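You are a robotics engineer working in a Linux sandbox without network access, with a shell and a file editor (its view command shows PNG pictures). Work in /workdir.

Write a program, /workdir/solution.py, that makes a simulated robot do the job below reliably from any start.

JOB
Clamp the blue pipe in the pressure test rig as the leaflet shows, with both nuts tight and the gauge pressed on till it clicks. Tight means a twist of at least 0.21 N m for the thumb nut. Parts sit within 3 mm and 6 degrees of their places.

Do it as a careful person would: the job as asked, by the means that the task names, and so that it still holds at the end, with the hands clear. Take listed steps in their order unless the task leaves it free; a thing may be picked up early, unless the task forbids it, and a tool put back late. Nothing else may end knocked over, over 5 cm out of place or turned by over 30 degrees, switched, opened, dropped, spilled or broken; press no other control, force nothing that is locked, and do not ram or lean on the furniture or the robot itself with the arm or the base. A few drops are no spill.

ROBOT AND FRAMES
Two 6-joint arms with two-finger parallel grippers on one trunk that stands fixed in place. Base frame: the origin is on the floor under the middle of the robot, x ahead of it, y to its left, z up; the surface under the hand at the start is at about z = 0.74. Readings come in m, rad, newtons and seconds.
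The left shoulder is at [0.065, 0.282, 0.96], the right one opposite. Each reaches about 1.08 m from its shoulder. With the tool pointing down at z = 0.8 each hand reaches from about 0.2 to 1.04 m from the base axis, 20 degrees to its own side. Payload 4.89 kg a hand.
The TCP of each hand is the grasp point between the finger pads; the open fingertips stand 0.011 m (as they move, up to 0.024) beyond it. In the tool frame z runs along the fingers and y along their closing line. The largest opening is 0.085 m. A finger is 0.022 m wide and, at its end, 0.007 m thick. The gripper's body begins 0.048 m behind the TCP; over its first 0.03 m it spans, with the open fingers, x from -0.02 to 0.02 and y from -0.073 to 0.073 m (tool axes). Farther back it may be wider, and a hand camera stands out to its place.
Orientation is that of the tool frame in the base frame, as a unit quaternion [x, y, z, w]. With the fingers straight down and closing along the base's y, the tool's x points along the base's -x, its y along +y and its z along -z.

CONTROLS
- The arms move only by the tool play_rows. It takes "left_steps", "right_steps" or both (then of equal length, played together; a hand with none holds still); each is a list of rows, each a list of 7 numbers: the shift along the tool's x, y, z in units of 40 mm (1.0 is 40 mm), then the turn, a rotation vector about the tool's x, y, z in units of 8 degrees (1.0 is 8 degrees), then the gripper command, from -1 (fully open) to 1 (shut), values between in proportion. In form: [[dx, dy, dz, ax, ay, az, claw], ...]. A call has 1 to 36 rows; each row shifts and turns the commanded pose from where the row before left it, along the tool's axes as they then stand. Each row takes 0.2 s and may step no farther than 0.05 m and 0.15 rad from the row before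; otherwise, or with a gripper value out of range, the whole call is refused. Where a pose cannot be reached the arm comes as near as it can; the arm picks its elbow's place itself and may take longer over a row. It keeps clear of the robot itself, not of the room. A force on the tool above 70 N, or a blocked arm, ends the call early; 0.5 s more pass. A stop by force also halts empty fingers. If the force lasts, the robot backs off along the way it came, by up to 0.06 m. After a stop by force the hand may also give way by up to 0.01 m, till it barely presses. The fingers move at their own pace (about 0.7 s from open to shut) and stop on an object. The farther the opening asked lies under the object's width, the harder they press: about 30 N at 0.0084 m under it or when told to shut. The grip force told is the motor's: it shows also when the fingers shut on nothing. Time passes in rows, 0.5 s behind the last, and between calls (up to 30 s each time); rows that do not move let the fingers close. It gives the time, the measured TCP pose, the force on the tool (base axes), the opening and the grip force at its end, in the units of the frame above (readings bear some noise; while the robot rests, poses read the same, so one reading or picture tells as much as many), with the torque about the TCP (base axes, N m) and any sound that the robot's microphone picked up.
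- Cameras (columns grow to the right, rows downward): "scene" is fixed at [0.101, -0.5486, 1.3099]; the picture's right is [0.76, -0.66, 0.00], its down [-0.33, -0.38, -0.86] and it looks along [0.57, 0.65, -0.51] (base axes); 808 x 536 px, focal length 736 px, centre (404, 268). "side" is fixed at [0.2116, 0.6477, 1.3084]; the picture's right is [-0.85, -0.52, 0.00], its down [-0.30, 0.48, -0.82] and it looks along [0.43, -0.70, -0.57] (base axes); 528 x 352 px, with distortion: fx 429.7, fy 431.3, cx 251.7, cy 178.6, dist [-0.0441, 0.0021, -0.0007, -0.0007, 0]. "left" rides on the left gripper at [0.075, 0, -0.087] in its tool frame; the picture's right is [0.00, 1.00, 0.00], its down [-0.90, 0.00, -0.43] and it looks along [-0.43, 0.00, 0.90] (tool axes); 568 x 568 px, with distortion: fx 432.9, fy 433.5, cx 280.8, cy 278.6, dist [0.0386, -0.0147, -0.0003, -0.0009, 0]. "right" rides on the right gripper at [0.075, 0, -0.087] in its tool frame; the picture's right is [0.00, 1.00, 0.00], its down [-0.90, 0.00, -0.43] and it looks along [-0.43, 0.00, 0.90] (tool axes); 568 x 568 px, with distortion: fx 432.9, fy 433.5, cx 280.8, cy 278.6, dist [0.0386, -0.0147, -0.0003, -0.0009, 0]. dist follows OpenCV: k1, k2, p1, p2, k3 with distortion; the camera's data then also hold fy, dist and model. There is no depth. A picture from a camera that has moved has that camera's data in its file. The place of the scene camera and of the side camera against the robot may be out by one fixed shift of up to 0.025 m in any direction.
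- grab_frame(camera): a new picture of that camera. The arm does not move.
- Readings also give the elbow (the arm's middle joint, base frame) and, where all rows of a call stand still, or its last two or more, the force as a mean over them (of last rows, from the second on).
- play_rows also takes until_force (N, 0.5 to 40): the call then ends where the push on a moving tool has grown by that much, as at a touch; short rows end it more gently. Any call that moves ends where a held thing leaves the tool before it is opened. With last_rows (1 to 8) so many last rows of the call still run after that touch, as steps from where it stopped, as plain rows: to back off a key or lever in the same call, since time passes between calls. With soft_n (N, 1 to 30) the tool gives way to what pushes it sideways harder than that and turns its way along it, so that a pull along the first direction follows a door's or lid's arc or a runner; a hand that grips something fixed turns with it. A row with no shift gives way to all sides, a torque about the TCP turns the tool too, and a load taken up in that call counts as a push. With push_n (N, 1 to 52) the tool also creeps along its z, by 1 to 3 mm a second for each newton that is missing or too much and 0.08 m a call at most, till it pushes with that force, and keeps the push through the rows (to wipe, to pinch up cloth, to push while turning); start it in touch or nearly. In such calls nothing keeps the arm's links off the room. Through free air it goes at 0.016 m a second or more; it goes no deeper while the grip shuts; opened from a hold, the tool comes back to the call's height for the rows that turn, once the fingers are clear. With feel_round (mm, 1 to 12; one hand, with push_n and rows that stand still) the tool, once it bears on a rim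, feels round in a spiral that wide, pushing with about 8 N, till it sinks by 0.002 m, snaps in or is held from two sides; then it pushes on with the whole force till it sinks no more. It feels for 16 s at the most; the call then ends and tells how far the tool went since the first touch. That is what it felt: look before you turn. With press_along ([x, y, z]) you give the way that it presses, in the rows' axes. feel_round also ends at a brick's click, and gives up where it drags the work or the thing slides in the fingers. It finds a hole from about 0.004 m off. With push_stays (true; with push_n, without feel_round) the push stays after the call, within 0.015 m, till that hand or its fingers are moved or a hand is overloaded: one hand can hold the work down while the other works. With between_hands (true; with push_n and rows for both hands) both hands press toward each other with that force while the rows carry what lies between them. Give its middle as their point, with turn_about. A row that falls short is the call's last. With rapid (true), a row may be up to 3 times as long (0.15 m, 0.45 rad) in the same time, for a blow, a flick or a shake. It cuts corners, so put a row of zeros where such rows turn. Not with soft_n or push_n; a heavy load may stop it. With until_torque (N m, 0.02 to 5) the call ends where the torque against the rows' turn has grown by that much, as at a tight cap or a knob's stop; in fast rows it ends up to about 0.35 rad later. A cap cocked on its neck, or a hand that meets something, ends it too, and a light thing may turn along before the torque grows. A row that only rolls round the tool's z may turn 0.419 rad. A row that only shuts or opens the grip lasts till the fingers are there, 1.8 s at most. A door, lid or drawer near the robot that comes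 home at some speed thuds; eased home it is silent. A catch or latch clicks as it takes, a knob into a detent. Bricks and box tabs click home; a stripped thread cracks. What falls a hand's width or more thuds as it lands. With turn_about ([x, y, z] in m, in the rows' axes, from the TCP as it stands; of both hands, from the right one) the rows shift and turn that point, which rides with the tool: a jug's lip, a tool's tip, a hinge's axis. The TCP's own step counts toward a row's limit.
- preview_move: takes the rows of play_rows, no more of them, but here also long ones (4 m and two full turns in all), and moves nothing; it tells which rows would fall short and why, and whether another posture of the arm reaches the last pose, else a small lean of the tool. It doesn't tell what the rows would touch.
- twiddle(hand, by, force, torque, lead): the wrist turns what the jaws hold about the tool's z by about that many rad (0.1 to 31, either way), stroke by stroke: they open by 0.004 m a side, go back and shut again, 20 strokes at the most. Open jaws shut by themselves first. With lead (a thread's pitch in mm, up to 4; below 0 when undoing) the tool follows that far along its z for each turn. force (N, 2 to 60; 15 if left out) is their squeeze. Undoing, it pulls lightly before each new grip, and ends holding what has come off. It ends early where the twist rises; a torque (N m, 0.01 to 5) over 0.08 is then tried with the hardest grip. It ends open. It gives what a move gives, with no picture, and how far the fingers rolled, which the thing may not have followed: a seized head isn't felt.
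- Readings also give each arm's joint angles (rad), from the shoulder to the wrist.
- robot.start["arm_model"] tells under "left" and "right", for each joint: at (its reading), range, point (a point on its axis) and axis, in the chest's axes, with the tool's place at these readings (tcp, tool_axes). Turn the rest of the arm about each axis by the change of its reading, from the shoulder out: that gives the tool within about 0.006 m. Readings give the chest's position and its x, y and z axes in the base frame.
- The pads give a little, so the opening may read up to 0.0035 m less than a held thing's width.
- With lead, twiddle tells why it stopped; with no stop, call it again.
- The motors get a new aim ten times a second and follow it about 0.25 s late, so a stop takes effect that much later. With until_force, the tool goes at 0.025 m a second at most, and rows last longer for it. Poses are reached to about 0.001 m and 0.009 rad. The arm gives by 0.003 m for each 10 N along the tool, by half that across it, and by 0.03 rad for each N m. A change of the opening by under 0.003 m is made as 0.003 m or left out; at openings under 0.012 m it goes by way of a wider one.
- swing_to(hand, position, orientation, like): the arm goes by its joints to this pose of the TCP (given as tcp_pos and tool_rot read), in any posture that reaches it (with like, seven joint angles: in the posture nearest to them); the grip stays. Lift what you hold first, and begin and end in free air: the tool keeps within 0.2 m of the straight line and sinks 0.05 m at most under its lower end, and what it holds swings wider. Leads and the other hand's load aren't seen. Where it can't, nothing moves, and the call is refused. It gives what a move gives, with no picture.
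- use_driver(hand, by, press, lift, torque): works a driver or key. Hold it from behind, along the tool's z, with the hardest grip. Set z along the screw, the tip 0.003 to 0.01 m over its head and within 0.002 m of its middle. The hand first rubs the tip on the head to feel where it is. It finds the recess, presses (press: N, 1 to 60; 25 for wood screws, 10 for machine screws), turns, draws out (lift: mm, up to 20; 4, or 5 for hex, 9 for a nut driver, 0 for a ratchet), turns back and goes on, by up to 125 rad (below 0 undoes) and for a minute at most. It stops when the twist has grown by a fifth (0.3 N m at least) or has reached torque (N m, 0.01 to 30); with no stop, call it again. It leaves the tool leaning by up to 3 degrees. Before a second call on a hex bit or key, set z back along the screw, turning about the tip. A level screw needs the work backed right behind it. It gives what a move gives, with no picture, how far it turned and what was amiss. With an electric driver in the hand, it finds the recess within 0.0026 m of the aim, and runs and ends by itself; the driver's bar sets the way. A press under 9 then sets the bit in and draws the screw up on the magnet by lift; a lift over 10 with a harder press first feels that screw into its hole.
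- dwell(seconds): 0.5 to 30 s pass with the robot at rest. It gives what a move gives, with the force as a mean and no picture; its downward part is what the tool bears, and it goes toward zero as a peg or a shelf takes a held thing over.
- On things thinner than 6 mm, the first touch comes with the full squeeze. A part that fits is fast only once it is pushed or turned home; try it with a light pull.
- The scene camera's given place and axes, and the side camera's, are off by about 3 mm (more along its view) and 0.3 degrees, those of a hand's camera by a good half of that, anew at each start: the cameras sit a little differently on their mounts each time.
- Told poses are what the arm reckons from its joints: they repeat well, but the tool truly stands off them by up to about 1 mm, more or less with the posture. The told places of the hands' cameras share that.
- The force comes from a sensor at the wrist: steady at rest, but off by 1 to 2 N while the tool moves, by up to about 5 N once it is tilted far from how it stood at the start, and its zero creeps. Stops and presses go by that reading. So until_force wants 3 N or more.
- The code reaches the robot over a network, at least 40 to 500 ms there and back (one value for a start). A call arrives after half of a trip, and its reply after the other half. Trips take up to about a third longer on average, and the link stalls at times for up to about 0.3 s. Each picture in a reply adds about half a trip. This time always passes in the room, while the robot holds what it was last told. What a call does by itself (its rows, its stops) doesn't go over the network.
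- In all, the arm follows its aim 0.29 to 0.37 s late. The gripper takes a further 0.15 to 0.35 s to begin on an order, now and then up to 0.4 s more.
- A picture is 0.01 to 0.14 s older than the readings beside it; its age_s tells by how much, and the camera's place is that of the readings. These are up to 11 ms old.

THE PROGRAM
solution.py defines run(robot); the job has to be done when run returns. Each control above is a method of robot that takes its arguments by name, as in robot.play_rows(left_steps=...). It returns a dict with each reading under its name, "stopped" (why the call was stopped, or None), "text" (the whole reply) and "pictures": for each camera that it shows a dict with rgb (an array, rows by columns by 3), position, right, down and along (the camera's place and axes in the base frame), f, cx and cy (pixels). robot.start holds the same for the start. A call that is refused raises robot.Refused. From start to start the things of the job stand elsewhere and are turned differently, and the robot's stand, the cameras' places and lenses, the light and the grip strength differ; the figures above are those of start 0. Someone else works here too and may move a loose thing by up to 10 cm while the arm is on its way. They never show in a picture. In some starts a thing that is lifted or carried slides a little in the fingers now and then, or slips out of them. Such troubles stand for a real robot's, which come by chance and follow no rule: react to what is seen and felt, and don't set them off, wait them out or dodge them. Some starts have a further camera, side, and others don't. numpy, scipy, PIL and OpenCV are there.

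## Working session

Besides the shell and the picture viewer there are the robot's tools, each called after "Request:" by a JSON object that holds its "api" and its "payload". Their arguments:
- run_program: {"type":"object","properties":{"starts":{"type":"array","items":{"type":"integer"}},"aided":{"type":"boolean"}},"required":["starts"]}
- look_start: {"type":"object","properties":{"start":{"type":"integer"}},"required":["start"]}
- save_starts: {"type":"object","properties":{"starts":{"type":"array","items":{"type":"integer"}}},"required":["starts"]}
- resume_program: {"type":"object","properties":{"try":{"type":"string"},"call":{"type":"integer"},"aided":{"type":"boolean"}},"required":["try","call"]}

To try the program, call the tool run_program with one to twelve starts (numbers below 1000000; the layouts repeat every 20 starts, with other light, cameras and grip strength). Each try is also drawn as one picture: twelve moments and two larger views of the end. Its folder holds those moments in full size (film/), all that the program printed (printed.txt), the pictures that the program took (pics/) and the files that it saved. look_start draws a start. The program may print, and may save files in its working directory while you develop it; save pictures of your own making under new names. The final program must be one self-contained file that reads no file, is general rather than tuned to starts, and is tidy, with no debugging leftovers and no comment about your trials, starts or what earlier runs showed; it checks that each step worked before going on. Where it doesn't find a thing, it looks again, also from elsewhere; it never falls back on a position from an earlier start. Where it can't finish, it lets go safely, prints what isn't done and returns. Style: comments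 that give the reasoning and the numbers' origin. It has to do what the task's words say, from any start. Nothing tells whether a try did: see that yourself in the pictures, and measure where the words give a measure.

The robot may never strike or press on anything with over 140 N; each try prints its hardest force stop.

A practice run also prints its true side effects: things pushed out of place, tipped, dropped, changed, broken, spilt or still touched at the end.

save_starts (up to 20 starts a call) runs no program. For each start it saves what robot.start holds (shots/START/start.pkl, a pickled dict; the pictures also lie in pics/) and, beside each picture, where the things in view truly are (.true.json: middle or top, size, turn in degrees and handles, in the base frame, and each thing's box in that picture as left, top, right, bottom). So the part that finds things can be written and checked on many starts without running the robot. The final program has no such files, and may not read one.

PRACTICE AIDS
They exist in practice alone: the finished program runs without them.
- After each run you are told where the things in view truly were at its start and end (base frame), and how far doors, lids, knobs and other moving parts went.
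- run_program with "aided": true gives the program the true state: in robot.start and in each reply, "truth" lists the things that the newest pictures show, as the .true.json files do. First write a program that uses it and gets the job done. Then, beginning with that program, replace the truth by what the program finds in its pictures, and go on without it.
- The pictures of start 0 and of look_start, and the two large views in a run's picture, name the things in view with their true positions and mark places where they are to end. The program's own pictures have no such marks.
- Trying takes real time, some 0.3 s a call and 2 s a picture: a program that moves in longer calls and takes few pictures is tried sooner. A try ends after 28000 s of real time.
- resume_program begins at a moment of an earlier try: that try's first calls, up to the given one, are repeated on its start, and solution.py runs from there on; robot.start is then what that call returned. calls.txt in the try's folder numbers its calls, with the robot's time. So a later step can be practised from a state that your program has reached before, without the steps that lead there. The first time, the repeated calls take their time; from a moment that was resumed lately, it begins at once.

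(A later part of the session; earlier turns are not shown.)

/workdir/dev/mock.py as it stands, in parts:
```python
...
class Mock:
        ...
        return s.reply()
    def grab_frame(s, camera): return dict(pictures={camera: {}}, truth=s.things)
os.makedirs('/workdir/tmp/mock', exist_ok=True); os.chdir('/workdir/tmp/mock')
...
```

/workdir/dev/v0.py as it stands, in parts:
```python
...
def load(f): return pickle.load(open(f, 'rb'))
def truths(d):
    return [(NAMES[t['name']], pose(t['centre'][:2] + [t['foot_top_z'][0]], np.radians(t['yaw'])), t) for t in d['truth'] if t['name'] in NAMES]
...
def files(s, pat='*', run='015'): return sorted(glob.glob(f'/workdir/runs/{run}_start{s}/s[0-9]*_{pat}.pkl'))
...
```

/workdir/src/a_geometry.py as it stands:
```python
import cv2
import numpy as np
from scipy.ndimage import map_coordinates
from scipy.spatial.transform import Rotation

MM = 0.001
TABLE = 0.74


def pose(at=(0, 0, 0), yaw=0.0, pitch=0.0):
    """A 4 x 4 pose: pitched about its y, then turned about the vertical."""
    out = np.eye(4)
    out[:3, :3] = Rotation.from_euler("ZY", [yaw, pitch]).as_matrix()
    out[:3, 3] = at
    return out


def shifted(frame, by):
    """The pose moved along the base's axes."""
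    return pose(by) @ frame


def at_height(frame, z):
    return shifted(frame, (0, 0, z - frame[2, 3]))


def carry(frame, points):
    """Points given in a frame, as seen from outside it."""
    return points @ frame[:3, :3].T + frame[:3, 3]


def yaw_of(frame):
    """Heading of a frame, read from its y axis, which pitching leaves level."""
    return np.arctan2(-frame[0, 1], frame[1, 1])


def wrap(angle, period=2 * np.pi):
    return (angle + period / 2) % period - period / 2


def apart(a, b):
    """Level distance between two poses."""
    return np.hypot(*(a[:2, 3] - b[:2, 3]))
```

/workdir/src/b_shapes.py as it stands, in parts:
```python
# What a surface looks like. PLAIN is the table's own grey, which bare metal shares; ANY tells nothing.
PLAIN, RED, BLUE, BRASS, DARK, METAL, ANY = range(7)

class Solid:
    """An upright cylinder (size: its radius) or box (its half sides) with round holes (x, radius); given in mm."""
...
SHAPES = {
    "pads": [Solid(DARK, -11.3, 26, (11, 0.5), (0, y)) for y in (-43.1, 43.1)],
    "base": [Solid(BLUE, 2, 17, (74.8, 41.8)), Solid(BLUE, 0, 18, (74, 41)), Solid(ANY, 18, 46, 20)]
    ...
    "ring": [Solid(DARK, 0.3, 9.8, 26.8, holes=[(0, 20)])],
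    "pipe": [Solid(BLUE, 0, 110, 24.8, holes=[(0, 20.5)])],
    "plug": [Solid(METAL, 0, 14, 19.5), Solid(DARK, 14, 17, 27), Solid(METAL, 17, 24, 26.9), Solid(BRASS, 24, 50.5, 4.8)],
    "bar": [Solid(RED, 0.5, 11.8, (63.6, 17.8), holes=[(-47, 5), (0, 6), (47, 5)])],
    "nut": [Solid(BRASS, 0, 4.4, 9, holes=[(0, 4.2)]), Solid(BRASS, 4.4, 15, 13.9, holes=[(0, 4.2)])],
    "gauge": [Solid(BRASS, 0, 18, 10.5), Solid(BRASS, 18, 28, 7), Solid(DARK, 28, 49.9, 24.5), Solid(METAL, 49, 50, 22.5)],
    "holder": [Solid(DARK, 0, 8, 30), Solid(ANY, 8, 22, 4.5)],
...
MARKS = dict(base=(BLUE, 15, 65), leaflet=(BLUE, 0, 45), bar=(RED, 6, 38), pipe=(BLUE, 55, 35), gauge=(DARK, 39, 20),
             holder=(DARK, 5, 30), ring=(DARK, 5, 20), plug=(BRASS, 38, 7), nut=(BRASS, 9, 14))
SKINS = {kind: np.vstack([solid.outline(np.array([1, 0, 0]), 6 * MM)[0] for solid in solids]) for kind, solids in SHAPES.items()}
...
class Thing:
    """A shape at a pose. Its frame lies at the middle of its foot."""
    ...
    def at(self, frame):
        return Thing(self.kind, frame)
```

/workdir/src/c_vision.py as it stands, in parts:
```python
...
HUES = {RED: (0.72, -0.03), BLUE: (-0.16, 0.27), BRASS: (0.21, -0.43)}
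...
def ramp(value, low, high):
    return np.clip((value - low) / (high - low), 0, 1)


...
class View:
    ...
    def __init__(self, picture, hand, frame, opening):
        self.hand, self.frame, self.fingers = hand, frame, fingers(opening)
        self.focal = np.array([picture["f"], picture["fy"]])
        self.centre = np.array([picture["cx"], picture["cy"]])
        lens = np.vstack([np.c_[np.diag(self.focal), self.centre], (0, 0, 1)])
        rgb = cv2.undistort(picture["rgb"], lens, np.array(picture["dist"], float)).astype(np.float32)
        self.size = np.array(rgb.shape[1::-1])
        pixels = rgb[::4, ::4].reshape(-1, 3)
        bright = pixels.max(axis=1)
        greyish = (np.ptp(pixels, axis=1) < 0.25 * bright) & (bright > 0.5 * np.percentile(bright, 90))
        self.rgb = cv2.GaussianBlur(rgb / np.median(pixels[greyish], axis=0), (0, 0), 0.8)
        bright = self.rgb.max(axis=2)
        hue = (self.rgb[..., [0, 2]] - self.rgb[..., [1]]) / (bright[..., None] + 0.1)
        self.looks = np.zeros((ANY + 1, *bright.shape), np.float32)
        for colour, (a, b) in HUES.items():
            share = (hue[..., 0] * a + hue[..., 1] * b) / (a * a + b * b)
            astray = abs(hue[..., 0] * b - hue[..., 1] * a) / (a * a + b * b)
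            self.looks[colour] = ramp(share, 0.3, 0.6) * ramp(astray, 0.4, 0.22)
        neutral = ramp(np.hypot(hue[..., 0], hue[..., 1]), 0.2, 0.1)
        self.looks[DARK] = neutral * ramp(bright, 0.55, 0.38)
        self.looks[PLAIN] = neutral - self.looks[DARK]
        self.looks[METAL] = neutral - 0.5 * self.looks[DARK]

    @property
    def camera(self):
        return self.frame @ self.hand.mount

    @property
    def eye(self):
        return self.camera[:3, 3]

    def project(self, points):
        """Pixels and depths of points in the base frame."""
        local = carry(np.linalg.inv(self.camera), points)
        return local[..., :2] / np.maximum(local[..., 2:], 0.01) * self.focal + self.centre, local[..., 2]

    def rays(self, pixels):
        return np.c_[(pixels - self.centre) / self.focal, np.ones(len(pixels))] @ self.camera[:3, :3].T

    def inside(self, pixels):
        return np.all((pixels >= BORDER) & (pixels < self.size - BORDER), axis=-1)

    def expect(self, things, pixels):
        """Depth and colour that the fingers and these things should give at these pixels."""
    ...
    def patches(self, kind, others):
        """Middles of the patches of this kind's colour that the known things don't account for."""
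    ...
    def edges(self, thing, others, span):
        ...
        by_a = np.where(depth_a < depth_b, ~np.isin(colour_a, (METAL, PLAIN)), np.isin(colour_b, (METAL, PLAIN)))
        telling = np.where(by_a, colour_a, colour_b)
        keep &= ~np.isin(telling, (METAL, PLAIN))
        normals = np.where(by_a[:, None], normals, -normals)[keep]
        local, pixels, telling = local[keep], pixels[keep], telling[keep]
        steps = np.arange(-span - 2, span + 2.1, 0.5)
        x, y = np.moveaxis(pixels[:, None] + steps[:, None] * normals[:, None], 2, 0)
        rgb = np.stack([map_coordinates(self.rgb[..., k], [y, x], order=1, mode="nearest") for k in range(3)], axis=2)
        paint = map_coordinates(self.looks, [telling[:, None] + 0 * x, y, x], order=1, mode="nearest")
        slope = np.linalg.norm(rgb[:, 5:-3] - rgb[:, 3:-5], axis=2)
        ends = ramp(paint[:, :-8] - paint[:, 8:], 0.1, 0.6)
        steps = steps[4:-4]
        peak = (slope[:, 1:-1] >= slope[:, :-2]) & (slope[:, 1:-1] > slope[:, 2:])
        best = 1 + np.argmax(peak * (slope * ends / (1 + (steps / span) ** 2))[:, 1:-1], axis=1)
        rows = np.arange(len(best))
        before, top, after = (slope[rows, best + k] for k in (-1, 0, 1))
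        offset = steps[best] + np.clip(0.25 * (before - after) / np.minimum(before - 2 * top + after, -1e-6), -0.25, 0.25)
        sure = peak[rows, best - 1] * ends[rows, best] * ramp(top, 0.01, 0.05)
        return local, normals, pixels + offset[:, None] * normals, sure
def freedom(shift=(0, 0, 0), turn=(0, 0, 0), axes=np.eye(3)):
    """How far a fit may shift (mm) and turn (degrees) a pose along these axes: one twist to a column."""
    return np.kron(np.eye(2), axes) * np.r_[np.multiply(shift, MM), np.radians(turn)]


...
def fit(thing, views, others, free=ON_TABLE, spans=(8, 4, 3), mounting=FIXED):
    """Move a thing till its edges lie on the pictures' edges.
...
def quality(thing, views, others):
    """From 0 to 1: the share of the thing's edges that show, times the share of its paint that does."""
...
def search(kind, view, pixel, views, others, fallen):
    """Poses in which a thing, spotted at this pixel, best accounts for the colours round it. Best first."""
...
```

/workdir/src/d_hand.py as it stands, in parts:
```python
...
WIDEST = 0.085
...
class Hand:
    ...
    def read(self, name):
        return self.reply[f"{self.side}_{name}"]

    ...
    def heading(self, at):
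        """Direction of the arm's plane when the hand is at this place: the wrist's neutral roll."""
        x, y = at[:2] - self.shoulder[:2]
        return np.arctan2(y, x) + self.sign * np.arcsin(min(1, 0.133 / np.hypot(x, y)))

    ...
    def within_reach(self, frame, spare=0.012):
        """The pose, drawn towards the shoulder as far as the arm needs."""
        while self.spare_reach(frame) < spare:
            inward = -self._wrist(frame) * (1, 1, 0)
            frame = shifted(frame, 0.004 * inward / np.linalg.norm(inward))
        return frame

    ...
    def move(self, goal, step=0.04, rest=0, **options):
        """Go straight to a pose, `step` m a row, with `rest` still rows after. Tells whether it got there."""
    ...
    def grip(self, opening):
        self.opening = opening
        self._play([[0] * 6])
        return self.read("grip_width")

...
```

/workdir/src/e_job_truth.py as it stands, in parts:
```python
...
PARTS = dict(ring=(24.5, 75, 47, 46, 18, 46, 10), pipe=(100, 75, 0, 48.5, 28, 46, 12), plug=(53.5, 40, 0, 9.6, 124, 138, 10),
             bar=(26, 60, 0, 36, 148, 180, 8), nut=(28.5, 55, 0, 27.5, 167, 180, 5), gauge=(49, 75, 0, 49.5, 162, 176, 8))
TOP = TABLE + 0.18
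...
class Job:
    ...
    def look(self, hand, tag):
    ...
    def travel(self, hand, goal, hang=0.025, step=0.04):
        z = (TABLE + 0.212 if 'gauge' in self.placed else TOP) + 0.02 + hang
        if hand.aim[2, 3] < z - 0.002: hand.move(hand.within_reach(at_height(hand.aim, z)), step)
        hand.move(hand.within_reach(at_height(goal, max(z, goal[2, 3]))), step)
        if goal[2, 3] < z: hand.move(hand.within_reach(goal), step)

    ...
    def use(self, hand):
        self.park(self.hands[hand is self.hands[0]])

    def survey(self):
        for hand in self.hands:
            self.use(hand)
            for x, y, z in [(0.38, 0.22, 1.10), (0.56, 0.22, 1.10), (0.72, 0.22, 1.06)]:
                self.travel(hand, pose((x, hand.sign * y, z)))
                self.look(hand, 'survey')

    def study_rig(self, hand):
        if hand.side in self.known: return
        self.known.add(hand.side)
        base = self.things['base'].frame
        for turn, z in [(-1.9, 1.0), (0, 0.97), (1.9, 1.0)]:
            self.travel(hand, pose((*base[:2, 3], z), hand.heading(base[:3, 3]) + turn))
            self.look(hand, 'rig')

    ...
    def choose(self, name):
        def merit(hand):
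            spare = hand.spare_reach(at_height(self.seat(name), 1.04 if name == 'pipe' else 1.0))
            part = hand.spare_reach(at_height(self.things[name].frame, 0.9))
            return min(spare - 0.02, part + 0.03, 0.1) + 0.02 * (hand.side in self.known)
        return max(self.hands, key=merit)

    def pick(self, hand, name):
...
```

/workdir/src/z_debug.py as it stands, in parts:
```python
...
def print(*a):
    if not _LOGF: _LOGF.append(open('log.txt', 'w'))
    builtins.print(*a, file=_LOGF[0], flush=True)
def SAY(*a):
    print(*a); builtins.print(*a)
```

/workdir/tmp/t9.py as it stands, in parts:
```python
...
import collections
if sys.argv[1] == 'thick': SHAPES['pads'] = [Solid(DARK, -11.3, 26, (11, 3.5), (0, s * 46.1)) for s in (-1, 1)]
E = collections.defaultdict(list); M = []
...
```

```bash
cd /workdir; python3 - <<'EOF'
s = open('src/b_shapes.py').read()
s = s.replace("(11, 0.5), (0, y))", "(11, 0.5), (-0.75, y))")
s = s.replace("PLAIN, RED, BLUE, BRASS, DARK, METAL, ANY = range(7)", "PLAIN, RED, BLUE, BRASS, DARK, WHITE, METAL, ANY = range(8)")
s = s.replace("Solid(METAL, 49, 50, 22.5)", "Solid(WHITE, 49, 50, 22.6)")
s = s.replace("[Solid(BRASS, 0, 4.4, 9, holes=[(0, 4.2)]), Solid(BRASS, 4.4, 15, 13.9, holes=[(0, 4.2)])]", "[Solid(BRASS, 0, 4.7, 9, holes=[(0, 4.2)]), Solid(BRASS, 4.7, 14.6, 13.85, holes=[(0, 4.2)])]")
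open('src/b_shapes.py', 'w').write(s)
s = open('src/c_vision.py').read()
a = s.index("        self.looks = np.zeros"); b = s.index("    @property\n    def camera")
s = s[:a] + '''        # `looks` says from 0 to 1 whether a pixel has a colour; `tints` keeps the shades, so thin edges show in it too.
        self.looks, self.tints = np.zeros((2, ANY + 1, *bright.shape), np.float32)
        for colour, (a, b) in HUES.items():
            share = (hue[..., 0] * a + hue[..., 1] * b) / (a * a + b * b)
            astray = abs(hue[..., 0] * b - hue[..., 1] * a) / (a * a + b * b)
            self.tints[colour] = share * ramp(astray, 0.4, 0.22)
            self.looks[colour] = ramp(self.tints[colour], 0.3, 0.6)
        neutral = ramp(np.hypot(hue[..., 0], hue[..., 1]), 0.2, 0.1)
        self.tints[WHITE] = np.log(bright + 0.1)
        self.tints[DARK] = -self.tints[WHITE]
        self.looks[DARK] = neutral * ramp(bright, 0.55, 0.38)
        self.looks[WHITE] = neutral * ramp(bright, 0.6, 1.1)
        self.looks[PLAIN] = neutral - self.looks[DARK]
        self.looks[METAL] = neutral - 0.5 * self.looks[DARK]

''' + s[b:]
s = s.replace("paint = map_coordinates(self.looks, [", "tint = map_coordinates(self.tints, [")
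s = s.replace("ends = ramp(paint[:, :-8] - paint[:, 8:], 0.1, 0.6)", "ends = ramp(np.maximum(tint[:, :-8], tint[:, 2:-6]) - np.minimum(tint[:, 6:-2], tint[:, 8:]), 0.08, 0.35)")
open('src/c_vision.py', 'w').write(s)
EOF
python3 tmp/t9.py thin > tmp/o.txt & python3 tmp/t5.py base ring pipe plug bar nut gauge; wait; cat tmp/o.txt
```

```text
('bar', 'close', 'mid', '0.5') 118 found 0.91 [0.35 0.47 0.6 ]
('bar', 'close', 'mid', '11.8') 109 found 0.99 [-0.05  0.03  0.13]
('bar', 'close', 'rod', '0.5') 159 found 0.84 [-0.54  0.16  0.33]
('bar', 'close', 'rod', '11.8') 126 found 1.00 [0.02 0.14 0.28]
('bar', 'close', 'x', '0.5') 370 found 0.94 [-0.76 -0.52 -0.21]
('bar', 'close', 'x', '11.8') 370 found 1.00 [-0.29 -0.14 -0.04]
('bar', 'close', 'x', 'side') 256 found 1.00 [-0.17  0.01  0.17]
('bar', 'close', 'y', '11.8') 2698 found 1.00 [-0.05 -0.    0.06]
('base', 'rig', 'rod', '179.7') 429 found 0.98 [-0.08  0.32  0.71]
('base', 'rig', 'rod', 'side') 402 found 0.98 [-0.4  -0.17  0.07]
('base', 'rig', 'x', '17.0') 1677 found 0.99 [-0.32 -0.13  0.05]
('base', 'rig', 'x', '18.0') 944 found 1.00 [0.   0.16 0.41]
('base', 'rig', 'x', '2.0') 375 found 1.00 [0.02 0.21 0.47]
('base', 'rig', 'x', 'side') 446 found 0.96 [-0.72 -0.41 -0.05]
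('base', 'rig', 'y', '0.0') 869 found 1.00 [-0.12  0.07  0.3 ]
('base', 'rig', 'y', '17.0') 2045 found 1.00 [-0.3  -0.05  0.15]
('base', 'rig', 'y', '18.0') 1415 found 1.00 [0.08 0.42 0.74]
('base', 'rig', 'y', '2.0') 1363 found 1.00 [-0.74 -0.47 -0.04]
('gauge', 'close', '22.6', '49.0') 419 found 1.00 [0.06 0.23 0.34]
('gauge', 'close', '22.6', '50.0') 1050 found 1.00 [-0.05  0.01  0.08]
('gauge', 'close', '24.5', '28.0') 507 found 1.00 [-0.02  0.12  0.25]
('gauge', 'close', '24.5', '49.9') 738 found 1.00 [-0.61 -0.37  0.01]
('gauge', 'close', '24.5', 'side') 304 found 1.00 [0.14 0.27 0.37]
('nut', 'close', '13.8', '14.6') 1029 found 1.00 [0.01 0.07 0.15]
('nut', 'close', '13.8', '4.7') 834 found 1.00 [-0.03  0.05  0.18]
('nut', 'close', '13.8', 'side') 358 found 1.00 [-0.15  0.1   0.32]
('pipe', 'close', '24.8', '0.0') 446 found 1.00 [-0.4  -0.23 -0.02]
('pipe', 'close', '24.8', '110.0') 635 found 1.00 [-0.21 -0.11 -0.02]
('pipe', 'close', '24.8', 'side') 1386 found 1.00 [-0.18 -0.03  0.08]
('plug', 'close', '26.9', '17.0') 467 found 1.00 [0.05 0.17 0.3 ]
('plug', 'close', '27.0', '14.0') 490 found 0.94 [-0.15 -0.05  0.03]
('plug', 'close', '27.0', '17.0') 428 found 1.00 [0.15 0.26 0.4 ]
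('plug', 'close', '4.8', '24.0') 166 found 1.00 [-0.05  0.07  0.18]
('plug', 'close', '4.8', '50.5') 178 found 1.00 [-0.44 -0.18 -0.01]
('plug', 'close', '4.8', 'side') 450 found 1.00 [-0.12 -0.05 -0.01]
('ring', 'close', '20.0', '0.3') 707 found 0.99 [-0.64 -0.55 -0.43]
('ring', 'close', '20.0', '9.8') 557 found 0.89 [-0.13 -0.05  0.01]
('ring', 'close', '26.8', '0.3') 847 found 1.00 [-0.22 -0.15 -0.04]
('ring', 'close', '26.8', '9.8') 1146 found 1.00 [-0.16 -0.08  0.01]
('ring', 'close', '26.8', 'side') 210 found 1.00 [-0.11 -0.02  0.07]
('ring', 'high') 12 q [0.78 0.87] err [-0.06  0.05] [0.42 0.51]
('ring', 'low') 12 q [0.82 0.91] err [-0.14  0.13] [0.37 0.4 ]
('ring', 'round') 12 q [0.81 0.89] err [-0.25  0.16] [0.3  0.34]
('pipe', 'high') 10 q [0.68 0.76] err [-0.35 -0.01] [0.27 0.2 ]
('pipe', 'low') 10 q [0.82 0.9 ] err [-0.51 -0.08] [0.35 0.2 ]
('pipe', 'round') 10 q [0.89 0.93] err [-0.68 -0.02] [0.41 0.21]
('plug', 'high') 14 q [0.36 0.47] err [-0.5 -0.1] [0.33 0.49]
('plug', 'low') 11 q [0.62 0.7 ] err [ 0.09 -0.11] [0.43 0.45]
('plug', 'round') 11 q [0.77 0.83] err [0.17 0.03] [0.55 0.39]
('bar', 'high') 11 q [0.88 0.94] err [ 0.16 -0.07] [0.62 0.58]
('bar', 'low') 11 q [0.87 0.94] err [0.26 0.03] [0.29 0.46]
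('bar', 'round') 11 q [0.82 0.91] err [0.17 0.01] [0.28 0.3 ]
('nut', 'high') 21 q [0.75 0.82] err [-0.27  0.17] [0.52 0.53]
('nut', 'low') 20 q [0.84 0.87] err [-0.38  0.22] [0.48 0.46]
('nut', 'round') 20 q [0.9  0.92] err [-0.53  0.17] [0.44 0.39]
('gauge', 'high') 10 q [0.79 0.81] err [-0.17 -0.05] [0.61 0.52]
('gauge', 'low') 9 q [0.81 0.84] err [-0.16 -0.01] [0.72 0.38]
('gauge', 'round') 9 q [0.63 0.71] err [-0.15 -0.02] [0.57 0.22]
thin [ 0.14 -0.14 -0.18  0.03  0.02  0.  ] [1.12 0.91 1.81 0.08 0.14 0.01]
('bar', 'all') 21 err [ 0.36  0.01 -0.18  0.21] [0.37 0.44 0.52 0.21]
('bar', 'xy') 21 err [0.18 0.03 0.   0.  ] [0.37 0.42 0.   0.  ]
('bar', 'xyz') 21 err [ 0.35  0.02 -0.45  0.  ] [0.37 0.44 0.58 0.  ]
('gauge', 'all') 17 err [-0.25  0.05 -0.14  0.38] [0.58 0.27 0.46 0.15]
('gauge', 'xy') 17 err [-0.06  0.04 -0.    0.  ] [0.71 0.28 0.   0.  ]
('gauge', 'xyz') 17 err [-0.01  0.05 -0.25  0.  ] [0.57 0.27 0.29 0.  ]
('nut', 'all') 40 err [-0.93  0.13  0.54  0.46] [0.52 0.34 0.42 0.66]
('nut', 'xy') 40 err [-0.55  0.1   0.    0.  ] [0.49 0.35 0.01 0.  ]
('nut', 'xyz') 40 err [-0.77  0.13  0.35  0.  ] [0.44 0.34 0.3  0.  ]
('pipe', 'all') 20 err [-0.14  0.11 -0.64 -0.03] [0.3  0.27 0.44 0.18]
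('pipe', 'xy') 20 err [-0.73  0.11 -0.    0.  ] [0.35 0.26 0.   0.  ]
('pipe', 'xyz') 20 err [-0.02  0.11 -0.85  0.  ] [0.31 0.27 0.4  0.  ]
('plug', 'all') 21 err [ 0.37  0.12 -1.09  1.09] [0.47 0.45 0.86 0.64]
('plug', 'xy') 21 err [0.31 0.12 0.   0.  ] [0.54 0.45 0.   0.  ]
('plug', 'xyz') 21 err [ 0.55  0.12 -0.4   0.  ] [0.49 0.45 0.66 0.  ]
('ring', 'all') 24 err [ 0.25 -0.06 -0.71 -0.18] [1.02 0.5  1.56 0.97]
('ring', 'xy') 24 err [-0.31 -0.02 -0.    0.  ] [0.33 0.63 0.   0.  ]
('ring', 'xyz') 24 err [ 0.28  0.   -0.79  0.  ] [0.38 0.41 0.68 0.  ]
```

```bash
cd /workdir; sed -i 's/Solid(DARK, -11.3, 26,/Solid(DARK, -10.9, 26.4,/; s/Solid(BLUE, 0, 110, 24.8/Solid(BLUE, 0.5, 109.6, 24.8/; s/Solid(BRASS, 0, 4.7, 9, holes=\[(0, 4.2)\]), Solid(BRASS, 4.7, 14.6, 13.85/Solid(BRASS, 0, 4.3, 9, holes=[(0, 4.2)]), Solid(BRASS, 4.3, 14.4, 13.85/; s/Solid(RED, 0.5, 11.8, (63.6, 17.8)/Solid(RED, 0.9, 11.8, (63.5, 17.8)/; s/Solid(DARK, 28, 49.9, 24.5)/Solid(DARK, 28.2, 49.3, 24.7)/; s/Solid(DARK, 14, 17, 27), Solid(METAL, 17, 24, 26.9)/Solid(DARK, 14, 17.3, 27), Solid(METAL, 17.3, 24, 26.9)/' src/b_shapes.py; python3 tmp/t9.py thin > tmp/o.txt & python3 tmp/t7.py; wait; cat tmp/o.txt
```

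```text
0  bas 0.9/0.85/0.10 lea 2.9/0.73/0.03 bar 1.7/0.84/0.00 pip 0.6/0.94/0.31 gau 1.3/0.77/0.07 hol 1.6/0.80/0.22 rin 0.5/0.83/0.25 plu 0.5/0.59/0.10 nut 1.8/0.62/0.00 nut 2.1/0.62/0.00 5s
1  bas 0.6/0.70/0.21 lea 0.0/0.74/0.00 bar 0.5/0.66/0.00 pip 0.9/0.76/0.07 gau 1.1/0.71/0.06 hol 1.2/0.79/0.31 rin 1.4/0.90/0.10 plu 0.4/0.64/0.08 nut 1.1/0.77/0.17 nut 1.2/0.67/0.17 5s
2  bas 1.4/0.89/0.07 lea 2.0/0.71/0.03 bar 1.1/0.81/0.00 pip 0.5/0.79/0.03 gau 0.8/0.74/0.09 hol 1.3/0.54/0.24 rin 0.6/0.80/0.05 plu 0.9/0.52/0.10 nut 0.4/0.86/0.00 nut 0.7/0.83/0.00 5s
3  bas 0.3/0.73/0.31 lea 4.0/0.72/0.09 bar 0.9/0.92/0.37 pip 0.8/0.77/0.23 gau 1.0/0.72/0.05 hol 1.7/0.79/0.23 rin 1.2/0.89/0.16 plu 1.5/0.53/0.07 nut 1.8/0.76/0.00 nut 2.3/0.74/0.00 6s
4  bas 0.5/0.77/0.20 lea 2.8/0.64/0.08 bar 1.4/0.75/0.00 pip 0.7/0.73/0.18 gau 1.4/0.62/0.05 hol 1.3/0.66/0.29 rin 0.6/0.66/0.37 plu 1.6/0.42/0.16 nut 2.3/0.61/0.00 nut 0.6/0.50/0.00 6s
5  bas 0.3/0.72/0.28 lea 3.8/0.70/0.06 bar 0.9/0.53/0.00 pip 0.2/0.84/0.30 gau 2.0/0.72/0.10 hol 1.4/0.62/0.28 rin 0.4/0.84/0.24 plu 0.7/0.72/0.04 nut 1.3/0.78/0.00 nut 0.4/0.68/0.00 6s
6  bas 0.9/0.69/0.25 lea 3.7/0.69/0.06 bar 1.6/0.85/0.00 pip 2.6/0.89/0.13 gau 0.9/0.66/0.09 hol 1.4/0.78/0.28 rin 3.1/0.86/0.27 plu 3.1/0.49/0.11 nut 2.1/0.68/0.19 nut 2.0/0.64/0.19 6s
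7  bas 0.5/0.70/0.23 lea 3.8/0.76/0.09 bar 0.6/0.92/0.28 pip 0.3/0.81/0.21 gau 1.4/0.81/0.07 hol 1.0/0.73/0.29 rin 1.0/0.86/0.34 plu 1.3/0.63/0.21 nut 0.9/0.81/0.00 nut 0.5/0.71/0.00 5s
8  bas 0.7/0.87/0.04 lea 4.4/0.73/0.03 bar 0.9/0.78/0.00 pip 1.1/0.71/0.02 gau 1.5/0.74/0.05 hol 1.2/0.69/0.19 rin 0.1/0.83/0.10 plu 1.9/0.37/0.11 nut 2.4/0.55/0.00 nut 1.8/0.51/0.00 4s
9  bas 2.7/0.69/0.07 lea 4.9/0.72/0.02 bar 2.2/0.82/0.00 pip 0.6/0.65/0.22 gau 2.7/0.73/0.06 hol 2.4/0.87/0.23 rin 0.7/0.55/0.05 plu 3.4/0.52/0.15 nut 2.6/0.64/0.05 nut 2.0/0.64/0.05 7s
10  bas 0.9/0.67/0.16 lea 3.9/0.59/0.06 bar 0.4/0.76/0.44 pip 0.7/0.87/0.28 gau 2.9/0.79/0.08 hol 1.2/0.55/0.27 rin 0.8/0.81/0.18 plu 0.8/0.50/0.21 nut 2.0/0.68/0.00 nut 2.9/0.55/0.00 5s
11  bas 1.6/0.67/0.15 lea 1.4/0.59/0.05 bar 1.9/0.85/0.00 pip 1.2/0.76/0.14 gau 0.9/0.59/0.07 hol 1.0/0.73/0.15 rin 0.6/0.71/0.20 plu 2.5/0.53/0.23 nut 1.7/0.81/0.00 nut 1.3/0.70/0.00 6s
thin [ 0.14 -0.14  0.22  0.03  0.04  0.  ] [1.12 0.91 1.81 0.08 0.14 0.01]
('bar', 'all') 21 err [0.31 0.02 0.24 0.3 ] [0.39 0.44 0.54 0.18]
('bar', 'xy') 21 err [ 0.31  0.02 -0.    0.  ] [0.49 0.44 0.   0.  ]
('bar', 'xyz') 21 err [0.35 0.02 0.03 0.  ] [0.36 0.44 0.57 0.  ]
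('gauge', 'all') 17 err [-0.99  0.03  0.29  1.42] [0.58 0.27 0.27 0.11]
('gauge', 'xy') 17 err [ 0.37  0.04 -0.    0.  ] [0.63 0.28 0.   0.  ]
('gauge', 'xyz') 17 err [ 0.21  0.04 -0.    0.  ] [0.56 0.27 0.29 0.  ]
('nut', 'all') 40 err [-0.69  0.13  0.96  0.71] [0.52 0.34 0.43 0.67]
('nut', 'xy') 40 err [-0.07  0.09 -0.    0.  ] [0.5  0.36 0.   0.  ]
('nut', 'xyz') 40 err [-0.54  0.13  0.69  0.  ] [0.45 0.34 0.31 0.  ]
('pipe', 'all') 20 err [-0.44  0.1   0.21  0.13] [0.32 0.27 0.42 0.17]
('pipe', 'xy') 20 err [-0.09  0.09  0.    0.  ] [0.46 0.27 0.   0.  ]
('pipe', 'xyz') 20 err [-0.41  0.1   0.27  0.  ] [0.34 0.27 0.45 0.  ]
('plug', 'all') 21 err [ 0.53  0.12 -0.14  0.08] [0.49 0.45 1.   0.69]
('plug', 'xy') 21 err [0.5  0.11 0.   0.  ] [0.48 0.44 0.   0.  ]
('plug', 'xyz') 21 err [ 0.45  0.12 -0.02  0.  ] [0.51 0.45 0.7  0.  ]
('ring', 'all') 24 err [ 0.23 -0.07 -0.35 -0.11] [0.98 0.52 1.52 0.94]
('ring', 'xy') 24 err [-0.04 -0.16 -0.    0.  ] [0.36 0.6  0.   0.  ]
('ring', 'xyz') 24 err [ 0.28 -0.01 -0.46  0.  ] [0.38 0.4  0.68 0.  ]
```

```bash
cd /workdir; sed -i 's/Solid(DARK, 28.2, 49.3, 24.7)/Solid(DARK, 28, 49.9, 24.6)/; s/4.3, 14.4, 13.85/4.3, 14.5, 13.78/' src/b_shapes.py; cat >> src/a_geometry.py <<'EOF'
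def tilt_of(frame):
    return np.arccos(np.clip(frame[2, 2], -1, 1))


EOF
cat >> src/c_vision.py <<'EOF'


def showing(views, point):
    """The views that show a point past the fingers, those that have it nearest their free middle first."""
    ranked = []
    for view in views:
        pixel, depth = view.project(point)
        if depth > 0.05 and view.inside(pixel) and np.isinf(view.expect([], pixel[None])[0][0]):
            ranked.append((depth * (1 + np.linalg.norm(pixel / view.size - (0.5, 0.35))), view))
    return [view for _, view in sorted(ranked, key=lambda entry: entry[0])]


def levelled(thing, flipped):
    """The thing about its middle turned upright, or upside down, and set on the table."""
    height = SKINS[thing.kind][:, 2].max()
    middle = carry(thing.frame, np.array([0, 0, height / 2]))
    yaw = np.arctan2(thing.frame[1, 0], thing.frame[0, 0])
    return thing.at(pose((*middle[:2], TABLE + height * flipped), yaw, np.pi * flipped))


def judge(thing, views, others):
    """Quality of a match, each view allowed the millimetre or so by which the arm's poses are off."""
    slack = freedom((0.3, 0.3, 0.3))
    return np.mean([quality(fit(thing, [view], others, slack, (3,)), [view], others) for view in views])


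def match(kind, view, pixel, views, others, fallen):
    """The best pose of a thing spotted at a pixel, and its quality."""
    frames = search(kind, view, pixel, views[:2], others, fallen)
    if not fallen:
        thing = fit(Thing(kind, frames[0]), views, others, spans=(6, 3))
        return thing, judge(thing, views, others)
    distinct = []
    for frame in frames[:100]:
        if len(distinct) < 4 and all(frame[:3, 2] @ other[:3, 2] < 0.9 for other in distinct):
            distinct.append(frame)
    tilted = [fit(Thing(kind, frame), views, others, freedom((5, 5, 1), (8, 8, 8)), (8, 5, 3)) for frame in distinct]
    level = [fit(levelled(tilted[0], flipped), views, others, spans=(10, 5, 3)) for flipped in (0, 1)[:2 - (kind in TWO_WAY)]]
    # A free pose always fits a little better than a level one, so it has to win by a margin.
    scored = [(thing, judge(thing, views, others) - margin) for things, margin in [(level, 0), (tilted, 0.08)] for thing in things]
    thing, score = max(scored, key=lambda entry: entry[1])
    if kind in TWO_WAY and thing.frame[2, 2] < 0:
        thing = thing.at(thing.frame @ pose((0, 0, SKINS[kind][:, 2].max()), pitch=np.pi))
    return thing, score


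def find(kind, views, others, fallen=False):
    """The best match for a kind of thing among all that the known things leave unexplained, and its quality."""
    best, tried = (None, 0.0), []
    for view in views:
        for pixel in view.patches(kind, others):
            ray = view.rays(pixel[None])[0]
            spot = view.eye + ray * (TABLE + (44 if kind == "leaflet" else MARKS[kind][1]) * MM - view.eye[2]) / ray[2]
            if not (0.15 < spot[0] < 1.1 and abs(spot[1]) < 0.75 and ray[2] < 0):
                continue
            if any(np.linalg.norm(spot - other) < max(0.4 * MARKS[kind][2], 6) * MM for other in tried):
                continue
            tried.append(spot)
            found = match(kind, view, pixel, showing(views, spot)[:3] or [view], others, fallen)
            best = max(best, found, key=lambda entry: entry[1])
    return best
EOF
cat >> src/b_shapes.py <<'EOF'


EOF
sed -i 's/^SKINS = /TWO_WAY = ("ring", "pipe", "bar")\nSKINS = /' src/b_shapes.py
cat > tmp/t10.py <<'EOF'
exec(open('/workdir/dev/v0.py').read())
for s in range(12):
    for f in files(s):
        d = load(f)
        odd = [(k, t['tilt'], t['centre'], t['foot_top_z']) for k, F, t in truths(d) if t['tilt'] > 5 and k != 'leaflet']
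        if odd: print(s, d['n'], d['tag'], d['side'][0], odd)
EOF
python3 tmp/t10.py | cut -c1-120 | awk '{c[$1]++; if (c[$1]<9) print}'
```

```text
0 73 lifted gauge r [('gauge', 179, [0.831, -0.293, 0.765], [0.74, 0.791])]
0 74 lost r [('gauge', 180, [0.831, -0.294, 0.765], [0.74, 0.79])]
0 75 survey l [('gauge', 180, [0.831, -0.294, 0.765], [0.74, 0.79])]
0 76 survey l [('gauge', 180, [0.831, -0.294, 0.765], [0.74, 0.79])]
0 77 survey l [('gauge', 180, [0.831, -0.294, 0.765], [0.74, 0.79])]
0 78 survey r [('gauge', 180, [0.831, -0.294, 0.765], [0.74, 0.79])]
0 79 survey r [('gauge', 180, [0.831, -0.294, 0.765], [0.74, 0.79])]
0 80 survey r [('gauge', 180, [0.831, -0.294, 0.765], [0.74, 0.79])]
1 70 low gauge r [('gauge', 92, [0.719, -0.333, 0.768], [0.734, 0.801])]
3 17 let ring l [('ring', 28, [0.626, -0.071, 0.781], [0.763, 0.799])]
3 18 pressed ring l [('ring', 29, [0.626, -0.071, 0.782], [0.763, 0.8])]
3 19 pressed ring l [('ring', 28, [0.626, -0.071, 0.781], [0.764, 0.799])]
3 20 done ring l [('ring', 28, [0.626, -0.071, 0.781], [0.764, 0.799])]
3 21 high pipe l [('ring', 28, [0.626, -0.071, 0.781], [0.764, 0.799])]
3 22 low pipe l [('ring', 28, [0.626, -0.071, 0.781], [0.764, 0.799])]
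3 23 round pipe l [('ring', 28, [0.626, -0.071, 0.781], [0.764, 0.799])]
3 24 shut pipe l [('ring', 28, [0.626, -0.071, 0.781], [0.764, 0.799])]
4 17 let ring l [('ring', 20, [0.631, 0.022, 0.781], [0.767, 0.796])]
4 18 pressed ring l [('ring', 18, [0.631, 0.022, 0.781], [0.766, 0.796])]
4 19 pressed ring l [('ring', 18, [0.631, 0.022, 0.781], [0.768, 0.794])]
4 20 done ring l [('ring', 18, [0.631, 0.022, 0.781], [0.768, 0.794])]
4 21 high pipe l [('ring', 18, [0.631, 0.022, 0.781], [0.768, 0.794])]
4 22 low pipe l [('ring', 18, [0.631, 0.022, 0.781], [0.768, 0.794])]
4 23 round pipe l [('ring', 18, [0.631, 0.022, 0.781], [0.768, 0.794])]
4 24 shut pipe l [('ring', 18, [0.631, 0.022, 0.781], [0.768, 0.794])]
5 17 let ring l [('ring', 10, [0.488, 0.1, 0.778], [0.767, 0.789])]
7 14 over ring l [('ring', 53, [0.405, 0.062, 0.781], [0.748, 0.813])]
7 15 lost l [('ring', 45, [0.403, 0.058, 0.781], [0.751, 0.811])]
7 16 survey l [('ring', 45, [0.403, 0.058, 0.781], [0.751, 0.811])]
7 17 survey l [('ring', 45, [0.403, 0.058, 0.781], [0.751, 0.811])]
7 18 survey l [('ring', 45, [0.403, 0.058, 0.781], [0.751, 0.811])]
7 19 survey r [('ring', 45, [0.403, 0.058, 0.781], [0.751, 0.811])]
7 20 survey r [('ring', 45, [0.403, 0.058, 0.781], [0.751, 0.811])]
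7 21 survey r [('ring', 45, [0.403, 0.058, 0.781], [0.751, 0.811])]
8 14 over ring l [('ring', 38, [0.636, 0.132, 0.76], [0.736, 0.784])]
8 15 lost l [('ring', 38, [0.636, 0.132, 0.76], [0.736, 0.784])]
8 16 survey l [('ring', 38, [0.636, 0.132, 0.76], [0.736, 0.784])]
8 17 survey l [('ring', 38, [0.636, 0.132, 0.76], [0.736, 0.784])]
8 18 survey l [('ring', 38, [0.636, 0.132, 0.76], [0.736, 0.784])]
8 19 survey r [('ring', 38, [0.636, 0.132, 0.76], [0.736, 0.784])]
8 20 survey r [('ring', 38, [0.636, 0.132, 0.76], [0.736, 0.784])]
8 21 survey r [('ring', 38, [0.636, 0.132, 0.76], [0.736, 0.784])]
```

```bash
cd /workdir; cat > dev/drops.py <<'EOF'


def run(robot):
    job = Job(robot)
    job.survey(); job.variant = 'C'
    PARTS['ring'] = (28.4, 22, 0, 8, 42, 46, 6)
    rng = np.random.default_rng(int(job.things['base'].frame[0, 3] * 1e4))
    out = []
    for name in ['nut 1', 'gauge', 'plug', 'nut 2', 'ring', 'pipe', 'bar']:
        try:
            hand = job.choose(name); job.use(hand); job.study_rig(hand); job.pick(hand, name)
        except Failed as why:
            out.append(f'{name}:skip'); continue
        hang = -hand.held[1][2, 3]
        share = rng.uniform(-0.5, 0.8)
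        hand.move(hand.within_reach(at_height(hand.aim, TOP + 0.02 + hang + min(share, 0) * 0.3)), 0.025)
        job.look(hand, f'lifted {name}')
        goal = shifted(hand.aim, max(share, 0) * (job.things['base'].frame - hand.aim)[:3, 3] * (1, 1, 0))
        hand.move(hand.within_reach(goal), 0.025)
        hand.opening = min(WIDEST, hand.read('grip_width') + 0.008)
        on = (job.things['base'].frame - hand.aim)[:3, 3] * (1, 1, 0); on *= 0.04 / np.linalg.norm(on)
        hand.move(hand.within_reach(shifted(hand.aim, on * (share > 0) + (0, 0, 0.04 * (share <= 0)))), 0.01)
        at = hand.aim; hand.held = None
        hand.grip(WIDEST); robot.dwell(seconds=3)
        job.travel(hand, at_height(at, 1.08)); job.look(hand, f'lost {name}')
        for turn in (0, 1.2 * hand.sign):
            p = job.things[name].frame[:3, 3]
            if p[2] < 0.7: break
            job.travel(hand, pose((min(p[0], 0.78), p[1], 0.98), hand.heading(p) + turn)); job.look(hand, f'fallen {name}')
        p = job.things[name].frame
        out.append(f'{name}:{job.tilt[name]}/{apart(p, at) * 100:.0f}cm/{(p[2, 3] - TABLE) * 1000:.0f}')
    SAY(*out)
EOF
cd src; cat a_geometry.py b_shapes.py b_models_min.py d_hand.py e_job_truth.py ../dev/drops.py z_debug.py > ../solution.py; cd ..; sed -i 's/    def grab_frame/    def dwell(s, **k): pass\n    def grab_frame/' dev/mock.py; timeout 200 python3 dev/mock.py 0 2>&1 | tail -5
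```

```text
nut 1:0/0cm/106 gauge:0/4cm/200 plug:0/4cm/200 nut 2:0/4cm/200 ring:0/2cm/200 pipe:0/4cm/200 bar:0/4cm/200
```

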